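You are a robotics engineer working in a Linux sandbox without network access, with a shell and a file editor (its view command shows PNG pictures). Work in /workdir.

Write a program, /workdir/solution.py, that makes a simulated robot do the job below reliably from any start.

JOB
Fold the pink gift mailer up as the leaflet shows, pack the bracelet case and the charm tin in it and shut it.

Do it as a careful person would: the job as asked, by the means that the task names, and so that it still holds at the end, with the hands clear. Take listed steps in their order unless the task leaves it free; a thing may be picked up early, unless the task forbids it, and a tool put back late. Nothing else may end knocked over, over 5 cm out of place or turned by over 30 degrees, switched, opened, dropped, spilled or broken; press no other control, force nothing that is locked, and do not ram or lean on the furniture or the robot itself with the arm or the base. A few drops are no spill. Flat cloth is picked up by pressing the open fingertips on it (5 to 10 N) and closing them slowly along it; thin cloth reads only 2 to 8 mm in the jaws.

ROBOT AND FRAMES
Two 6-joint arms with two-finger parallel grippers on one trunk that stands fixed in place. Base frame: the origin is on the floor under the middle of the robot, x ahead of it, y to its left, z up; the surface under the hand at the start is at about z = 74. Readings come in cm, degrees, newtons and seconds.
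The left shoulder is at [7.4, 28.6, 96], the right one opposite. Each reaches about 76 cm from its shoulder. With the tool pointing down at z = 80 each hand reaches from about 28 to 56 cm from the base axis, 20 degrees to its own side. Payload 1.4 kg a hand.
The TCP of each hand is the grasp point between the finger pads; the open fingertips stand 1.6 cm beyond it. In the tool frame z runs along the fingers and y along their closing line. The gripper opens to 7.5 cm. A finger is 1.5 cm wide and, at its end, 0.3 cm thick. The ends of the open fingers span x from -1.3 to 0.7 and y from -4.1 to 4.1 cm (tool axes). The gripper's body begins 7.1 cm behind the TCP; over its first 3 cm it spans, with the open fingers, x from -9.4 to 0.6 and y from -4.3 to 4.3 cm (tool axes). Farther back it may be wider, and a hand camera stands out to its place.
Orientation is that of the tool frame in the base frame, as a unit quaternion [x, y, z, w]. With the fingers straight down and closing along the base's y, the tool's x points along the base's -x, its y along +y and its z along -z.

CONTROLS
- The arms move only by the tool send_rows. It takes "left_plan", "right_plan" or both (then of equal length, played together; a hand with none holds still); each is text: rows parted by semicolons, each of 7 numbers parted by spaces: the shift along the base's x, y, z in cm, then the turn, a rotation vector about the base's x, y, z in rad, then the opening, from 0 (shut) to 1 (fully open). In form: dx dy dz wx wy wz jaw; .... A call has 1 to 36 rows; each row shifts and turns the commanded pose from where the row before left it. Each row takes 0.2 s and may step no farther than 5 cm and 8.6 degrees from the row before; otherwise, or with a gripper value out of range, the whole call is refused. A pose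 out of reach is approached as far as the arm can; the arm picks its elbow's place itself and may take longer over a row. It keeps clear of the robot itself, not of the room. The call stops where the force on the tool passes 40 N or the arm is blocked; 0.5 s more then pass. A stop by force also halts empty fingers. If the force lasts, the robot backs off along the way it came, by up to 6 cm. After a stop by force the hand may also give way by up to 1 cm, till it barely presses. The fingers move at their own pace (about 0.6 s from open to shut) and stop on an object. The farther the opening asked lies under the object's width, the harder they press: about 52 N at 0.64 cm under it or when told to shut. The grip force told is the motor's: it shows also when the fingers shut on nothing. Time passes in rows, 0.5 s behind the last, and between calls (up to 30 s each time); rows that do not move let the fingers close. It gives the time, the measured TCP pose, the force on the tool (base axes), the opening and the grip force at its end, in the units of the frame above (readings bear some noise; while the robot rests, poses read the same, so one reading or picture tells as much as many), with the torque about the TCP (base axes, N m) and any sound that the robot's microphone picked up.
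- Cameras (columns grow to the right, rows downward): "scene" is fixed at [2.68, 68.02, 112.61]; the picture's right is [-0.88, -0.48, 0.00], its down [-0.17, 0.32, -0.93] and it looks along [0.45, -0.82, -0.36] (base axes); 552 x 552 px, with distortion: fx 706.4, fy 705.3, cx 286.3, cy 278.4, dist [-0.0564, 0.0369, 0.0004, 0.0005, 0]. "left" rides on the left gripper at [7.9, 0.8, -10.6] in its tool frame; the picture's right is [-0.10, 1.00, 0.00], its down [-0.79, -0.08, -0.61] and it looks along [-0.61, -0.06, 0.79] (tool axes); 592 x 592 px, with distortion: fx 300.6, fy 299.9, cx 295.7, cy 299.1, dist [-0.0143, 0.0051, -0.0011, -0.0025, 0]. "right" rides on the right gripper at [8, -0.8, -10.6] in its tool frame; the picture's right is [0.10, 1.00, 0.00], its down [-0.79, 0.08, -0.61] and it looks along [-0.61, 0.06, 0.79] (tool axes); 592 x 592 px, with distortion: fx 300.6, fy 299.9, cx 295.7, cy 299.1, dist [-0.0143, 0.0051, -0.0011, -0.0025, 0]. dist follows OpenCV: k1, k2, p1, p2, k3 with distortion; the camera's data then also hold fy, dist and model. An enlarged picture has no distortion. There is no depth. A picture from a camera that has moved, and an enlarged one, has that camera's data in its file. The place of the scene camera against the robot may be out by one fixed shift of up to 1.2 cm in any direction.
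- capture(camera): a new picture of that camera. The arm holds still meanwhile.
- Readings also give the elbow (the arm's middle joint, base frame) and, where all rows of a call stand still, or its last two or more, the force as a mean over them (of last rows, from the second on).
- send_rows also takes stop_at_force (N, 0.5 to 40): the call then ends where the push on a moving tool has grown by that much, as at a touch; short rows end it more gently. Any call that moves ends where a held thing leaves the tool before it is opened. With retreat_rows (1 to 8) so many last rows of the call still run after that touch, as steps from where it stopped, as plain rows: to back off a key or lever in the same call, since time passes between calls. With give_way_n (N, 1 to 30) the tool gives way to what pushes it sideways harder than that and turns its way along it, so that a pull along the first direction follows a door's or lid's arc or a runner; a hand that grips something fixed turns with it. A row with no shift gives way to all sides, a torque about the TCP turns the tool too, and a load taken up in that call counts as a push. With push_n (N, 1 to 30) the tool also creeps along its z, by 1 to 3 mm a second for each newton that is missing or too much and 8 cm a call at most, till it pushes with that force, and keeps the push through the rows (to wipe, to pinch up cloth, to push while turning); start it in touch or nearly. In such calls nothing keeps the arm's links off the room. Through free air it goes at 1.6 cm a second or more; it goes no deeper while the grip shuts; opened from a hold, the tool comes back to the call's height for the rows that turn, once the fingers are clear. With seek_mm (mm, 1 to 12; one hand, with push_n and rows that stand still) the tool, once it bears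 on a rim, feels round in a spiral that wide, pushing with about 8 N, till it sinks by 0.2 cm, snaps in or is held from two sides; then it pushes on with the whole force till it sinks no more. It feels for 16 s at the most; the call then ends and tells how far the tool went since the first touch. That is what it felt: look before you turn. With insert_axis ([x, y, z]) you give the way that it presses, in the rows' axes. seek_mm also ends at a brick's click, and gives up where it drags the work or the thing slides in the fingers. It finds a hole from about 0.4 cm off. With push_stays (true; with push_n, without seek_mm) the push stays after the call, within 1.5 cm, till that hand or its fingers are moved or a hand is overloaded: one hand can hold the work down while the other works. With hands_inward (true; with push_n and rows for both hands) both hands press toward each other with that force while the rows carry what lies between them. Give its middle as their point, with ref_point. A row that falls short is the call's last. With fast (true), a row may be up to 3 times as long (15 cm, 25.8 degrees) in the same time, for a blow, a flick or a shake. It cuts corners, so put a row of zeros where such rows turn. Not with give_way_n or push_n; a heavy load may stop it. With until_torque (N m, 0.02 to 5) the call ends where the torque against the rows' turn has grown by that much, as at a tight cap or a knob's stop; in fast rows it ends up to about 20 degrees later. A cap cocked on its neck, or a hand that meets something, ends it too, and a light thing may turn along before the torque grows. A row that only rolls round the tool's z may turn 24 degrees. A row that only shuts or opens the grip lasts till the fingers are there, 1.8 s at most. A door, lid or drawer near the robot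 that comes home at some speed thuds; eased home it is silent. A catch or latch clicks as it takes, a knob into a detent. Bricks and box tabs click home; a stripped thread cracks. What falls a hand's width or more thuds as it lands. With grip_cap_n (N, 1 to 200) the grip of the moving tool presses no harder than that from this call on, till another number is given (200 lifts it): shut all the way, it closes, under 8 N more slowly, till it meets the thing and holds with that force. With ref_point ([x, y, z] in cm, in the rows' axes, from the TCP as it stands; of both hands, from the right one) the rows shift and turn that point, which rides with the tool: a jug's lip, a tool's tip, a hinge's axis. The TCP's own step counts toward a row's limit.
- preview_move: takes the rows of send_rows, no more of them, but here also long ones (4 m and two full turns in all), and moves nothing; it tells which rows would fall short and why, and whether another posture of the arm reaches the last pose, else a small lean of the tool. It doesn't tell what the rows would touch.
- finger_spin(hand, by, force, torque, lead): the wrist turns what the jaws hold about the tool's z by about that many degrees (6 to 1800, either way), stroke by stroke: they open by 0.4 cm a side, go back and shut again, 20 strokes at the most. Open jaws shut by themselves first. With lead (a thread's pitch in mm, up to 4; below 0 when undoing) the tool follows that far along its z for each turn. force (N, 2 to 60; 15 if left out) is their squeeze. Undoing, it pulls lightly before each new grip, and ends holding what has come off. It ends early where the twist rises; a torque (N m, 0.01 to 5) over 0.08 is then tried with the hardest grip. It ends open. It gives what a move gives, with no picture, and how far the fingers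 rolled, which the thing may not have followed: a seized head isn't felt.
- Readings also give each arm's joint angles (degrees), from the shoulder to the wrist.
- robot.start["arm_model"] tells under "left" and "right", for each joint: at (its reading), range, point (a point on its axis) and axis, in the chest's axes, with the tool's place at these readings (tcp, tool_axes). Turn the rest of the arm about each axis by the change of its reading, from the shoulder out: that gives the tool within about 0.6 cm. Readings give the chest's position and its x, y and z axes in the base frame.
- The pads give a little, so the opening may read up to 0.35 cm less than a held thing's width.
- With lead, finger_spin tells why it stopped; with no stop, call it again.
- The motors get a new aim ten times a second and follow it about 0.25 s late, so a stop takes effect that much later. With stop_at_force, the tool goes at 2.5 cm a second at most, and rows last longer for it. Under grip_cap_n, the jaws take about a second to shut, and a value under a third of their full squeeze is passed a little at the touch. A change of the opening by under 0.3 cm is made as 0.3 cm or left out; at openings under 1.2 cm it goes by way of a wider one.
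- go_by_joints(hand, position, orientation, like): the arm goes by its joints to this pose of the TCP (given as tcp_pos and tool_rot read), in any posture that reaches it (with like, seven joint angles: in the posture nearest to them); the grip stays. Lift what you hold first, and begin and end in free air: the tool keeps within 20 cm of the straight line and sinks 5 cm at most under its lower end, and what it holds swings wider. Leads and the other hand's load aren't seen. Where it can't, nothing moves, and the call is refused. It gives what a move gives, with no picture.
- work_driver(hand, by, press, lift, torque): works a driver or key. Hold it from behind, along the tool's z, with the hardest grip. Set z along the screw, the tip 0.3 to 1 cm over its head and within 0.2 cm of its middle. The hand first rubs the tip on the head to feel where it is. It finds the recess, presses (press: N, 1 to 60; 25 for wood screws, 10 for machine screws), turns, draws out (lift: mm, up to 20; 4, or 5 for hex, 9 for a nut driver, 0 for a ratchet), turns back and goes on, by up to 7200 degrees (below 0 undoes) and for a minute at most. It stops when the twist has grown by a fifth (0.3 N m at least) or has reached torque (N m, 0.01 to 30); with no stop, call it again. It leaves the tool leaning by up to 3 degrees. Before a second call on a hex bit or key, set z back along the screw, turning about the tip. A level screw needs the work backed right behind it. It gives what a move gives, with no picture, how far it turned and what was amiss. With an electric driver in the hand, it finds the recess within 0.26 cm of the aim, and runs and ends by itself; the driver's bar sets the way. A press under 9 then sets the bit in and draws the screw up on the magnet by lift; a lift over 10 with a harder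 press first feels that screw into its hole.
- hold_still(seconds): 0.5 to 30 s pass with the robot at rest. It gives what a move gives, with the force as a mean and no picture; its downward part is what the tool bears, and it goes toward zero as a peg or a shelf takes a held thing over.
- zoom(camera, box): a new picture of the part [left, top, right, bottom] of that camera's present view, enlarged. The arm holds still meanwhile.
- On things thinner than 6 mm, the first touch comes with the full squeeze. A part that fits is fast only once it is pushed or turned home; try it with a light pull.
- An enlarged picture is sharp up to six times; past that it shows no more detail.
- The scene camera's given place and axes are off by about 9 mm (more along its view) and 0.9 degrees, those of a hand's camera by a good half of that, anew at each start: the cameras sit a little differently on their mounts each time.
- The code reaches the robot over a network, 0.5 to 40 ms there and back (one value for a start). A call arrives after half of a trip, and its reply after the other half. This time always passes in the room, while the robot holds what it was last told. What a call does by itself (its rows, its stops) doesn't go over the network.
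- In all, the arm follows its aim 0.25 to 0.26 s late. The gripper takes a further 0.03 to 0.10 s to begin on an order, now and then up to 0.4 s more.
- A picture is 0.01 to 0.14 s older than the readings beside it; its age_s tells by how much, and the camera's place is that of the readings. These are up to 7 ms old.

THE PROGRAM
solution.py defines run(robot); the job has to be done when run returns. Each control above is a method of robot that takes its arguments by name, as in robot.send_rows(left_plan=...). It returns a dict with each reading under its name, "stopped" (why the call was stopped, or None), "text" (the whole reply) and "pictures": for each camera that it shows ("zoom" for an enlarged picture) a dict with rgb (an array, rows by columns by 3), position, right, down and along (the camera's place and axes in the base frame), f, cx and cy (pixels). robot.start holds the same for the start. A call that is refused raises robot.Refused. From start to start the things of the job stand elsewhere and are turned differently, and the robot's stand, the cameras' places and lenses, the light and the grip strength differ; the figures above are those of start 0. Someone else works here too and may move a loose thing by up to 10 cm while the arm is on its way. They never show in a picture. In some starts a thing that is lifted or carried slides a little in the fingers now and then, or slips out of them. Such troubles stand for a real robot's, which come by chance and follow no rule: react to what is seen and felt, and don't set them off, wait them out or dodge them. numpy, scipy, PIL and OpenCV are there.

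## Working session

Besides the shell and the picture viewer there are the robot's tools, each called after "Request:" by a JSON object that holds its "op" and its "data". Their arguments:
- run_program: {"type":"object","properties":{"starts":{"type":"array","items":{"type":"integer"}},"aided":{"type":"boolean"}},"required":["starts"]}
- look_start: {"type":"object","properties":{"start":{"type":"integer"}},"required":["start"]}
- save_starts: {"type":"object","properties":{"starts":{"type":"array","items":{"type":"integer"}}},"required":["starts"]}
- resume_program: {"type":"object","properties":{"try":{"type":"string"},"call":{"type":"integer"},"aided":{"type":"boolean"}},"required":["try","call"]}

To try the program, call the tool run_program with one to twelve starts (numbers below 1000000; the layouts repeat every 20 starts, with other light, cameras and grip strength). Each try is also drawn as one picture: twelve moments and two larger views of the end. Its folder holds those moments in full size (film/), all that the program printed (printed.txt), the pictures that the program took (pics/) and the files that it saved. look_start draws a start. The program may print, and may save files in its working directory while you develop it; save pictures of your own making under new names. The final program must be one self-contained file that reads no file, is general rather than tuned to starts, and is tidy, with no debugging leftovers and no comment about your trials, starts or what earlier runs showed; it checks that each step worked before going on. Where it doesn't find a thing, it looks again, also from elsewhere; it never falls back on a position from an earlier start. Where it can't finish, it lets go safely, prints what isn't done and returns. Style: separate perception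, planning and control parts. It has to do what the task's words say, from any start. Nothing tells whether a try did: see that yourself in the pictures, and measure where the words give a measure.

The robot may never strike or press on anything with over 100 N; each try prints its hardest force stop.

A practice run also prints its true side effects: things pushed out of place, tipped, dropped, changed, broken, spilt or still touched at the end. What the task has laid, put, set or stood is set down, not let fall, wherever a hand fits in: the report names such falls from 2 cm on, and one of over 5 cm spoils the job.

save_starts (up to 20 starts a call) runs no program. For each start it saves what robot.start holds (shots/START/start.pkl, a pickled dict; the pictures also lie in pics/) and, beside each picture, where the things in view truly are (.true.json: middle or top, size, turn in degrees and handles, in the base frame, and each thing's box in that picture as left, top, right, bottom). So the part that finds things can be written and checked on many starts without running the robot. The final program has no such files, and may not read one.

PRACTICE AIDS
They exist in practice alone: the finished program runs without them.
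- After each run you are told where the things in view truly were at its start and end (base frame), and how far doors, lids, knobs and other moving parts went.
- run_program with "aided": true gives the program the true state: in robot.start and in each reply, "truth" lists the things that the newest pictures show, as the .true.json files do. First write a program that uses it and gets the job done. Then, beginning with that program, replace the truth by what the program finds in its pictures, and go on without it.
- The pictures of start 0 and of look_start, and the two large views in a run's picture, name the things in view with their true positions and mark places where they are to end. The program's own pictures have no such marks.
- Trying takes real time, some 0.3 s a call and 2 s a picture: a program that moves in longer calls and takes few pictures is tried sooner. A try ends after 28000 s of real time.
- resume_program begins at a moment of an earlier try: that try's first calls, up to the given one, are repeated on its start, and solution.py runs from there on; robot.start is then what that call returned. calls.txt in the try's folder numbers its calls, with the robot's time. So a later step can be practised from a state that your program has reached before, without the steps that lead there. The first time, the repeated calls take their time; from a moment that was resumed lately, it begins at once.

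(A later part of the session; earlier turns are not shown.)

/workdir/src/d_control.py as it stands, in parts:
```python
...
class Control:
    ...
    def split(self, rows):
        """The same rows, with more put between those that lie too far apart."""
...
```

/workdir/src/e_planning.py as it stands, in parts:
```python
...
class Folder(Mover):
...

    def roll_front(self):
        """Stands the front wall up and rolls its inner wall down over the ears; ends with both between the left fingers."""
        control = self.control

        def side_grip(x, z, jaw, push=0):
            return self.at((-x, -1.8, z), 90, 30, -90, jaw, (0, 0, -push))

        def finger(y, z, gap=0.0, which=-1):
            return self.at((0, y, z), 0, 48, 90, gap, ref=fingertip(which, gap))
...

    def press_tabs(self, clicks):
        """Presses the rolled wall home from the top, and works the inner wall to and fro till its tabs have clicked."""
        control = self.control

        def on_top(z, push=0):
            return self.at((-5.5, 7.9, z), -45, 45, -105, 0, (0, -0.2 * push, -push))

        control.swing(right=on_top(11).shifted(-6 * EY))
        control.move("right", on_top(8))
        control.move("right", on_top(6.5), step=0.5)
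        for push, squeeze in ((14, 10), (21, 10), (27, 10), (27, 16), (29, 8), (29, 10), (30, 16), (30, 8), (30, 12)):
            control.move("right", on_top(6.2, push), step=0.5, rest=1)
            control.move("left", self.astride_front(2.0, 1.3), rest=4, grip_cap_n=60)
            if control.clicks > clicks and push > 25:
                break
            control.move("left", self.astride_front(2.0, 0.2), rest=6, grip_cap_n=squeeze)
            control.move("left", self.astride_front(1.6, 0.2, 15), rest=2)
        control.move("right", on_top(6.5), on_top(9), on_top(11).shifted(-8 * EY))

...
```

```bash
cd /workdir; cat > dev/liftstats.py <<'E'
import re,glob,sys
for f in sorted(sum([glob.glob(a+'/log.txt') for a in sys.argv[1:]],[])):
    ws=[];ch=[]; out=[]
    for l in open(f):
        if ' squeeze:' in l: m=re.search(r' w([\d.]+) g',l); ws.append(m.group(1)[:3] if m else '7.5')
        elif ws and ' lift_edge:' in l and re.search(r' w[\d.]+ g',l): ch.append(re.search(r' w([\d.]+) g',l).group(1)[:3])
        elif ws and l.startswith('LOOK'):
            ok=sum(float(c)>float(ws[-1])-0.8 for c in ch); out.append('/'.join(ws[-3:])+'>%d'%ok); ws=[];ch=[]
    print(f.split('/')[1],' '.join(out))
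E
python3 dev/liftstats.py runs/059* runs/06[12]*
```

```text
059_start1 5.5/5.9/5.9>3 5.6/6.4/6.3>2 5.6/6.4/6.4>2
059_start13 5.6/6.4/6.4>3 5.6/6.3/6.2>3 5.6/6.1/6.7>2 6.8/6.8>3 5.6/6.5/6.5>3 5.6/6.8/6.8>3 5.5/6.3/6.3>3
061_start1 5.6/6.2/6.2>3 5.6/6.4/6.4>2 5.5/6.4/6.4>2 5.6/6.5/6.5>2 5.6/6.1/6.1>2 5.6/6.3/6.3>2
061_start13 5.5/6.6/6.7>3 5.5/6.5/6.4>3 5.6/6.6/6.6>3 5.6/6.3/6.3>3 5.6/6.5/6.8>3 5.7/6.4/6.4>3
062_start12 5.5/6.3/6.2>3 5.6/5.9/6.5>1 5.6/6.1/6.6>1 5.6/6.5/6.5>2 5.5/6.5/6.5>3 5.5/6.3/6.6>1 5.5/6.4/6.7>3 5.5/6.4/6.4>3 5.6/6.6/6.5>3
062_start24 5.5/6.1/6.1>3 5.6/5.8/6.4>1 6.7/6.7>2 5.6/6.0/6.6>2 5.6/6.5/6.5>3 5.6/6.7/6.7>3 5.7/6.5/6.5>3
062_start3 5.6/6.3/6.3>3 5.6/6.4/6.4>3 6.5/6.5/7.5>0 5.5/6.6/6.6>3 5.5/5.9/6.4>1 6.6/6.6>3 5.7/6.4/6.4>3 5.6/6.2/6.2>2
062_start33 5.6/6.4/6.4>2 5.7/6.4/6.3>2 5.7/6.5/6.5>2 5.7/6.6/6.6>2 5.6/6.5/6.5>2 5.6/6.3/6.3>2
```

```bash
cd /workdir; f(){ awk "/^STEP #$2 /,/^STEP #$3 /" runs/062_start$1/log.txt | grep "$4" | sed 's/ y-\?[0-9]* t0//; s/roll_front/RF/; s/press_tabs/PT/' | cut -c1-140 | tail -n +${5:-1} | head -${6:-30}; echo; }; f 12 452 474 "grip_side\|sweep_ear\|let_go"; f 12 474 509 "roll_front\|STOP" 4; f 3 550 617 "roll_front\|press_tabs\|STOP" 4 60 | cut -c1-125
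```

```text
  #456 grip_side:327  l[9.3 4.7 3.6] lag[0.1 0.2 0.4] F[-0. -0. 3.] w4.00 g0 | 
  #457 grip_side:328  l[8.9 4.7 3.1] lag[0. 0.2 -0.1] F[4. -1. -1.] w0.24 g52 | fS=84 fFE=61
  #459 sweep_ear:341  r[11.3 -12.4 2.8] lag[-0.1 -0.2 0.3] F[-1. 1. 2.] | 
  #460 sweep_ear:342  r[7.6 -3.6 3.1] lag[1. 0.4 0.6] F[-8. -5. 2.] box 41.0 8.5 74.2 | fBE=165
  #461 sweep_ear:343  r[6.3 -4.2 2. ] lag[0.5 0.2 -0. ] F[7. 3. -2.] | fBE=148
  #462 sweep_ear:343  r[6.7 -4. 2.4] lag[0.7 0.3 -0. ] F[-2. -0. -3.] | fBE=152
  #463 sweep_ear:343  r[6.8 -3.9 2.6] lag[0.8 0.4 0.1] F[8. 3. -4.] | fBE=154
  #465 sweep_ear:345  r[5.1 -10.4 2.5] lag[0.1 -0. -0. ] F[-3. -1. -2.] box 41.1 8.5 74.3 y2 t1 | fBE=87
  #467 let_go:127  l[9. 4.7 3.1] lag[0.1 0.2 -0.1] F[1. 0. -2.] w4.02 g0 box 41.1 8.5 74.2 | fS=78 fFE=66

  #481 RF:375  l[-0.2 21.6 2.4] lag[-0.2 0.1 0.4] F[-1. -0. 2.] | 
  #482 RF:376  l[0.1 19.1 0.8] lag[0.1 1.1 -0.8] F[3. 10. -3.] box 41.5 8.4 74.1 | R=2 I=11
  #483 RF:377  l[0.1 9. 9.2] lag[0.1 0.4 -0.4] F[-1. 1. -1.] w3.00 g0 | F=75 R=7 I=15 fS=73 fFE=84 nFE=89
  #484 RF:379  l[0.1 6.4 9.1] lag[0.1 0.2 -0.4] F[5. 5. -2.] w3.27 g0 | F=90 R=8 fFE=92 nFE=90
  #485 RF:379  l[0. 5. 8.8] lag[0. 0.1 0.3] F[1. 4. 4.] w4.94 g0 | R=19 I=23 fFE=95
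  #486 RF:379  l[0. 4.3 7.9] lag[0. -0. 0.5] F[-0. 1. 7.] w5.56 g2 | R=34 I=25 fS=74 fFE=100 nFE=91
  #487 RF:384  l[0.1 4. 7.1] lag[0.1 -0.3 0.6] F[-4. 1. 8.] w5.32 g2 | R=43 I=28 fS=76 fFE=104
  #488 RF:384  l[0. 3.9 6.6] lag[0. -0.4 1.1] F[-2. 3. 12.] w5.05 g2 | R=38 I=40 fFE=106 nFE=110
  #489 RF:384  l[-0.1 3.7 6.1] lag[-0.1 -0.5 1.9] F[2. 10. 22.] w4.78 g2 | F=92 R=32 I=54 fS=78 nFE=132
  #490 RF:384  l[-0.4 3.8 5.4] lag[-0.4 -0.9 2.3] F[-1. 9. 28.] w4.08 g1 | R=28 I=62 fS=79 fFE=107 nFE=151
  #491 RF:384  l[-0.4 4.4 5. ] lag[-0.4 -1.2 2.3] F[3. 3. 36.] w3.48 g27 | R=12 I=84 fS=80 fFE=104 nFE=139
  #492 RF:384  l[-0.4 4.8 4.8] lag[-0.4 -1.5 2.3] F[-0. 5. 36.] w3.27 g46 | R=3 I=97 fS=81 fFE=102 nFE=148
  #493 RF:385  l[-0.4 5.9 4.6] lag[-0.4 -1.4 2.3] F[-0. 6. 36.] w3.40 g13 | R=15 I=86 fS=82 fFE=104 nS=92 nFE=150
  STOP 494 stopped in row 3 (left hand): the force on the tool passed its limit at 43 N (the readings [2.2, 4.1, 16.3] [-0.3, -3.3, 5.5]
  #494 RF:386  l[-0. 5.8 5.4] lag[-0. 0. 0.] F[-1. 6. 41.] w4.02 g0 | R=23 I=77 fFE=105
TROUBLE #494 a move was cut short: stopped in row 3 (left hand): the force on the tool passed its limit at 43 N (the readin checked:151 > fo

  #557 RF:375  l[-0.3 21.6 2.2] lag[-0.3 0.1 0.2] F[-0. -1. 2.] | 
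  #558 RF:376  l[-0.2 18.7 0.9] lag[-0.2 0.7 -0.7] F[3. 8. -4.] box 36.4 7.7 74.1 | R=3 I=11
  #559 RF:377  l[-0.2 9. 9.1] lag[-0.2 0.4 -0.5] F[3. 3. -1.] w3.01 g0 box 36.5 7.6 74.1 | F=74 R=7 I=16 fFE=87 nFE=89
  #560 RF:379  l[-0.2 6.3 8.9] lag[-0.2 0.1 -0.5] F[5. 4. -2.] w3.31 g0 | F=90 fS=83 fFE=91 nFE=90
  #561 RF:379  l[-0.2 4.9 8.7] lag[-0.2 -0. 0.2] F[-0. 3. 5.] w4.99 g0 | R=19 I=24 fFE=92
  #562 RF:379  l[-0.2 4.1 7.8] lag[-0.2 -0.2 0.4] F[-2. 2. 6.] w5.59 g1 | R=38 fFE=94 nFE=91
  #563 RF:384  l[-0.1 4. 6.8] lag[-0.1 -0.3 0.3] F[-3. -1. 4.] w5.33 g2 | F=89 R=54 fFE=95 nFE=90
  #564 RF:384  l[-0.1 3.8 5.9] lag[-0.1 -0.5 0.4] F[-0. -2. 4.] w5.05 g2 | F=90 R=61 I=32 fS=84 fFE=98
  #565 RF:384  l[-0.1 4.1 4.5] lag[-0.1 -0.2 0.2] F[-3. -0. 7.] w4.79 g2 | R=68 I=52 fS=87 fFE=94
  #566 RF:384  l[-0.1 4.6 3.2] lag[-0.1 -0. 0.1] F[-5. -0. 5.] w4.02 g1 | F=88 R=90 fS=89 fFE=90
  #567 RF:384  l[-0.1 5.2 2.9] lag[-0.1 -0.4 0.2] F[-5. -1. 2.] w3.04 g2 | R=92 I=59
  #568 RF:384  l[-0.1 5.8 2.6] lag[-0.1 -0.5 0.2] F[-5. -2. 2.] w2.40 g2 box 36.5 7.7 74.1 | R=95 I=65
  #569 RF:385  l[-0.1 6.7 2.5] lag[-0.1 -0.6 0.2] F[-4. 2. 5.] w1.96 g7 | I=67
  #570 RF:386  l[-0.2 6.7 2.5] lag[-0.2 -0.6 0.7] F[-0. 1. 15.] w1.92 g18 | 
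  #571 RF:387  r[-9. -2.1 1. ] lag[-0.3 -0.3 -0.3] F[0. 2. -3.] w2.97 g0 | 
  #572 RF:388  r[-8.5 -1.3 8.9] lag[0.2 0.5 -0.1] F[0. 0. -2.] w2.97 g0 | R=94 I=68
  #573 PT:397  r[-5.4 1.6 10.7] lag[-0. -0.3 -0.3] F[-0. 3. -0.] | I=69
  #574 PT:398  r[-5.8 7.7 8. ] lag[-0.3 -0.2 0. ] F[-2. -4. 3.] | 
  #575 PT:399  r[-5.6 7.8 6.5] lag[-0.1 -0.1 0. ] F[-3. -3. 3.] | R=93
  #576 PT:401  r[-5.9 7.5 5.7] lag[-0.4 -0.4 -0.5] F[-4. -10. 21.] | 
  #577 PT:402  l[-0.1 6.8 2.5] lag[-0.1 -0.5 0.5] F[4. -0. 13.] w1.84 g45 | I=70
  #578 PT:405  l[-0.1 6.8 2.5] lag[-0.1 -0.5 0.5] F[5. -1. 12.] w1.89 g14 | 
  #579 PT:406  l[-0.4 6.9 2. ] lag[-0.4 -0.4 0.4] F[2. 0. 29.] w1.93 g14 | 
  #580 PT:401  r[-6.1 7.1 5. ] lag[-0.6 -0.8 -1.2] F[-3. -7. 22.] | 
  #581 PT:402  l[-0.1 6.8 2.4] lag[-0.1 -0.5 0.4] F[-0. 3. 9.] w1.81 g36 | R=88 I=76
  #582 PT:405  l[-0.1 6.8 2.4] lag[-0.1 -0.5 0.4] F[5. 0. 9.] w1.84 g14 box 36.5 7.9 74.1 | 
  #583 PT:406  l[-0.4 7. 2. ] lag[-0.4 -0.3 0.4] F[0. 1. 28.] w1.86 g14 | 
  #584 PT:401  r[-6.1 7. 4.7] lag[-0.6 -0.9 -1.5] F[-2. -3. 32.] | 
  #585 PT:402  l[-0.1 6.8 2.3] lag[-0.1 -0.5 0.3] F[4. 1. 8.] w1.76 g34 | R=86 I=80
  #586 PT:405  l[-0.1 6.8 2.3] lag[-0.1 -0.5 0.3] F[5. -0. 7.] w1.78 g14 | 
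  #587 PT:406  l[-0.4 7. 2. ] lag[-0.4 -0.3 0.4] F[1. 0. 28.] w1.80 g14 | 
  #588 PT:401  r[-6.1 7.1 4.8] lag[-0.6 -0.8 -1.4] F[-0. -3. 30.] | 
  #589 PT:402  l[-0.1 6.9 2.3] lag[-0.1 -0.4 0.3] F[-1. 2. 7.] w1.73 g31 | R=84 I=82
  #590 PT:405  l[-0.1 6.9 2.3] lag[-0.1 -0.4 0.3] F[0. 3. 7.] w1.74 g19 box 36.5 7.9 74.1 | 
  #591 PT:406  l[-0.2 7. 2. ] lag[-0.2 -0.3 0.4] F[-0. 1. 27.] w1.73 g18 | 
  #592 PT:401  r[-6.1 7.1 4.7] lag[-0.6 -0.8 -1.5] F[-4. -8. 31.] | 
  #593 PT:402  l[-0.1 6.9 2.3] lag[-0.1 -0.4 0.3] F[6. 1. 7.] w1.63 g31 | R=81 I=86
  #594 PT:405  l[-0.1 6.9 2.3] lag[-0.1 -0.4 0.3] F[-3. 3. 6.] w1.69 g9 | 
  #595 PT:406  l[-0.1 7. 1.6] lag[-0.1 -0.3 -0. ] F[-0. 1. 20.] w1.81 g9 | 
  #596 PT:401  r[-6.1 7.1 4.7] lag[-0.6 -0.8 -1.5] F[-2. -5. 31.] | 
  #597 PT:402  l[-0.1 7. 1.8] lag[-0.1 -0.3 -0.2] F[5. -0. 0.] w1.53 g19 | R=76 I=95
  #598 PT:405  l[-0.1 7. 1.8] lag[-0.1 -0.3 -0.2] F[-4. 2. 0.] w1.54 g13 | 
  #599 PT:406  l[-0.1 7.1 1.6] lag[-0.1 -0.2 -0. ] F[1. 1. 18.] w1.54 g13 | F=89
  #600 PT:401  r[-6. 7.1 4.7] lag[-0.5 -0.8 -1.5] F[-0. -1. 31.] | 
  STOP 601 stopped in row 5 (left hand): the held thing left the tool; the commanded pose is now the  [0.4, 0.3, 0.5] [-0.7, 
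  STOP 602 stopped in row 5 (right hand): the force on the tool passed its limit at 43 N (the reading [1.0, 1.2, -1.2] [-1.7,
  #602 PT:402  l[-0.1 7.3 1.8] lag[0. 0. 0.] F[1. 1. -1.] w1.36 g5 box 36.5 8.1 74.5 y-2 t3 | R=71 I=104 B=-2
TROUBLE #602 a move was cut short: stopped in row 5 (right hand): the force on the tool passed its limit at 43 N (the readi c
```

```bash
cd /workdir; wc -l src/*.py; cat src/a_head.py src/b_geometry.py
```

```text
    24 src/a_head.py
   187 src/b_geometry.py
   575 src/c_perception.py
   264 src/d_control.py
   511 src/e_planning.py
   235 src/f_packing.py
   227 src/g_job.py
  2023 total
"""Fold a roll-end gift mailer with two arms, pack two things in it and shut it.

Parts: geometry (mailer and arm models), perception (one estimate of the arms'
errors and the mailer's state, fed by pictures), control (moves in true
coordinates) and planning (the folding steps).  Units: cm and degrees.
"""
import re
from collections import Counter
from contextlib import contextmanager, suppress
from functools import cached_property

import cv2
import numpy as np
from scipy.ndimage import map_coordinates, minimum_filter1d
from scipy.spatial.transform import Rotation

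HANDS = ("left", "right")
TABLE = 74.0
EX, EY, EZ = np.eye(3)


class Trouble(Exception):
    """A step cannot be carried out or did not work."""


# =============================================================================
# Geometry
# =============================================================================

def vec(*values):
    return np.array(values, float)


def unit(v):
    return v / (np.linalg.norm(v, axis=-1, keepdims=True) + 1e-12)


def turn(axis, degrees):
    """Rotation matrix about a unit axis."""
    return cv2.Rodrigues(np.asarray(axis, float) * np.radians(degrees))[0]


def turn_vector(rotation):
    """Rotation vector of a matrix, in radians."""
    return Rotation.from_matrix(rotation).as_rotvec()


def sin(degrees):
    return np.sin(np.radians(degrees))


def cos(degrees):
    return np.cos(np.radians(degrees))


def wrap(degrees, period=360.0):
    return (degrees + period / 2) % period - period / 2


def frame(rotation=None, position=(0, 0, 0)):
    out = np.eye(4)
    if rotation is not None:
        out[:3, :3] = rotation
    out[:3, 3] = position
    return out


def small_frame(shift, degrees, about=np.zeros(3)):
    """A shift and a turn (rotation vector in degrees) about a point."""
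    rotation = turn(degrees, 1.0)
    return frame(rotation, about + shift - rotation @ about)


def invert(pose):
    return frame(pose[:3, :3].T, -pose[:3, :3].T @ pose[:3, 3])


def carry(pose, points):
    return np.asarray(points, float) @ pose[:3, :3].T + pose[:3, 3]


def square_up(matrix):
    u, _, vt = np.linalg.svd(matrix)
    return u @ vt


# ---- The mailer --------------------------------------------------------------
# Mailer axes: origin in the middle of the floor panel's thickness, x toward the
# far side wall, y toward the front wall, z up.  Outlines are those of the flat blank.

CARD = 0.3
SIDE_X, END_Y, WALL, EAR_Y = 8.65, 7.65, 5.72, 7.33
ROLL_Y, INNER_Y, INNER_END = 13.35, 14.02, 19.49
LID_Y, FLAP_Y, FLAP_END, WING_X = -13.37, -27.67, -32.45, 8.2


def both_halves(half):
    return half + [(-x, y) for x, y in reversed(half)]


class Panel:
    def __init__(self, parent, pivot, axis, outline, holes=()):
        self.parent = parent
        self.pivot = vec(*pivot, 0)
        self.axis = np.asarray(axis, float)
        points = np.array(outline, np.float32)
        self.outline = points if cv2.contourArea(points, True) > 0 else points[::-1].copy()
        self.holes = [np.array(h, np.float32) for h in holes]


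def make_panels():
    slot = [(3.05, 6.73), (3.05, 7.16), (6.65, 7.16), (6.65, 6.73)]
    panels = {
        "floor": Panel(None, (0, 0), EX, both_halves([(SIDE_X, -END_Y), (SIDE_X, END_Y)]),
                       [slot, [(-x, y) for x, y in reversed(slot)]]),
        "front": Panel("floor", (0, END_Y), EX, both_halves([(8.75, END_Y), (8.75, ROLL_Y)])),
        "roll": Panel("front", (0, ROLL_Y), EX, both_halves([(8.45, ROLL_Y), (8.45, INNER_Y)])),
        "inner": Panel("roll", (0, INNER_Y), EX, both_halves(
            [(8.45, INNER_Y), (8.2, INNER_END), (6.55, INNER_END), (6.45, 19.79),
             (3.15, 19.79), (3.05, INNER_END)])),
        "back": Panel("floor", (0, -END_Y), -EX, both_halves([(SIDE_X, LID_Y), (SIDE_X, -END_Y)])),
        "lid": Panel("back", (0, LID_Y), -EX, both_halves([(WING_X, FLAP_Y), (WING_X, LID_Y)])),
        "flap": Panel("lid", (0, FLAP_Y), -EX, both_halves([(6.57, FLAP_END), (7.68, FLAP_Y)])),
    }
    ear = [(8.97, EAR_Y), (14.2, EAR_Y), (14.2, 11.3), (13.1, 13.25), (8.97, 13.25)]
    wing = [(WING_X, -26.93), (13.1, -24.97), (13.1, -19.25), (12.2, -17.45), (11.2, -15.95),
            (10.2, -14.8), (9.2, -14.12), (WING_X, -13.9)]
    for name, s in (("far", 1), ("near", -1)):
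        side = [(SIDE_X, -EAR_Y), (14.38, -EAR_Y), (14.38, EAR_Y), (SIDE_X, EAR_Y)]
        panels[name + " side"] = Panel("floor", (s * SIDE_X, 0), -s * EY, [(s * x, y) for x, y in side])
        for end, e in (("front", 1), ("back", -1)):
            panels[f"{name} {end} ear"] = Panel(name + " side", (0, e * EAR_Y), e * EX,
                                                [(s * x, e * y) for x, y in ear])
        panels[name + " wing"] = Panel("lid", (s * WING_X, 0), -s * EY, [(s * x, y) for x, y in wing])
    return panels


PANELS = make_panels()
HINGES = [name for name in PANELS if name != "floor"]
SIDES = {1: "far", -1: "near"}


def hinge_chain(name):
    """The hinges between the floor and a panel."""
    return [] if name == "floor" else hinge_chain(PANELS[name].parent) + [name]


def panel_frames(floor, angles):
    """For each panel, the pose that takes flat-blank points to their folded place."""
    frames = {"floor": floor}
    for name in HINGES:
        panel = PANELS[name]
        frames[name] = frames[panel.parent] @ small_frame(0.0, panel.axis * angles[name], panel.pivot)
    return frames


# ---- The arms ----------------------------------------------------------------

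JOINTS = [0, 1, 3, 4, 5, 6]
FINGERS_DOWN = np.diag([-1.0, 1.0, -1.0])
TIP = vec(0.15, 0, 1.6)
GRIPPER = np.array([(x, y, z) for x, z in ((-9.4, -7.1), (0.6, -7.1)) for y in (-4.3, 4.3)] + [(9, 0, -11.5)])
BALL = unit(np.array([d for d in np.ndindex(3, 3, 3) if d != (1, 1, 1)]) - 1.0)


class Arm:
    """Kinematics of one arm as its motors read it."""

    def __init__(self, model, chest):
        self.rest = np.array(model["at"], float)[JOINTS]
        self.limits = np.array(model["range"], float)[JOINTS]
        self.points = np.array(model["point"], float)[JOINTS] + chest
        self.axes = unit(np.array(model["axis"], float)[JOINTS])
        self.tool = frame(square_up(np.array(model["tool_axes"]).T), np.array(model["tcp"]) + chest)

    def chain(self, joints):
        """The tool's pose, and a point on and the direction of each joint's axis."""
        pose, points, axes = np.eye(4), [], []
        for point, axis, change in zip(self.points, self.axes, joints - self.rest):
            points.append(carry(pose, point))
            axes.append(pose[:3, :3] @ axis)
            pose = pose @ small_frame(0.0, axis * change, point)
        return pose @ self.tool, np.array(points), np.array(axes)

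    def solve(self, goal, seed, margin=1.5):
        """Joint angles for a tool pose, and by how much they miss it."""
        joints = np.array(seed, float)
        for _ in range(40):
            pose, points, axes = self.chain(joints)
            miss = np.r_[goal[:3, 3] - pose[:3, 3], 15 * turn_vector(goal[:3, :3] @ pose[:3, :3].T)]
            if np.linalg.norm(miss) < 0.01:
                break
            jacobian = np.vstack([np.cross(axes, pose[:3, 3] - points).T, 15 * axes.T])
            step = np.degrees(jacobian.T @ np.linalg.solve(jacobian @ jacobian.T + 0.5 * np.eye(6), miss))
            step *= min(1.0, 25 / np.abs(step).max())
            moved = np.clip(joints + step, self.limits[:, 0] + margin, self.limits[:, 1] - margin)
            if np.abs(moved - joints).max() < 0.002:
                break
            joints = moved
        return joints, np.linalg.norm(miss)

    def gravity(self, joints):
        """Rough torque of the links' weight on each joint, N m."""
        pose, points, axes = self.chain(joints)
        centres = [(points[1] + points[2]) / 2, (points[2] + points[3]) / 2, points[4],
                   0.7 * points[5] + 0.3 * pose[:3, 3]]
        torque = np.zeros(6)
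        for centre, mass, last in zip(centres, (1.5, 1.0, 0.7, 0.9), (2, 3, 4, 6)):
            torque[:last] += (np.cross(centre - points[:last], -0.0981 * mass * EZ) * axes[:last]).sum(1)
        return torque
```

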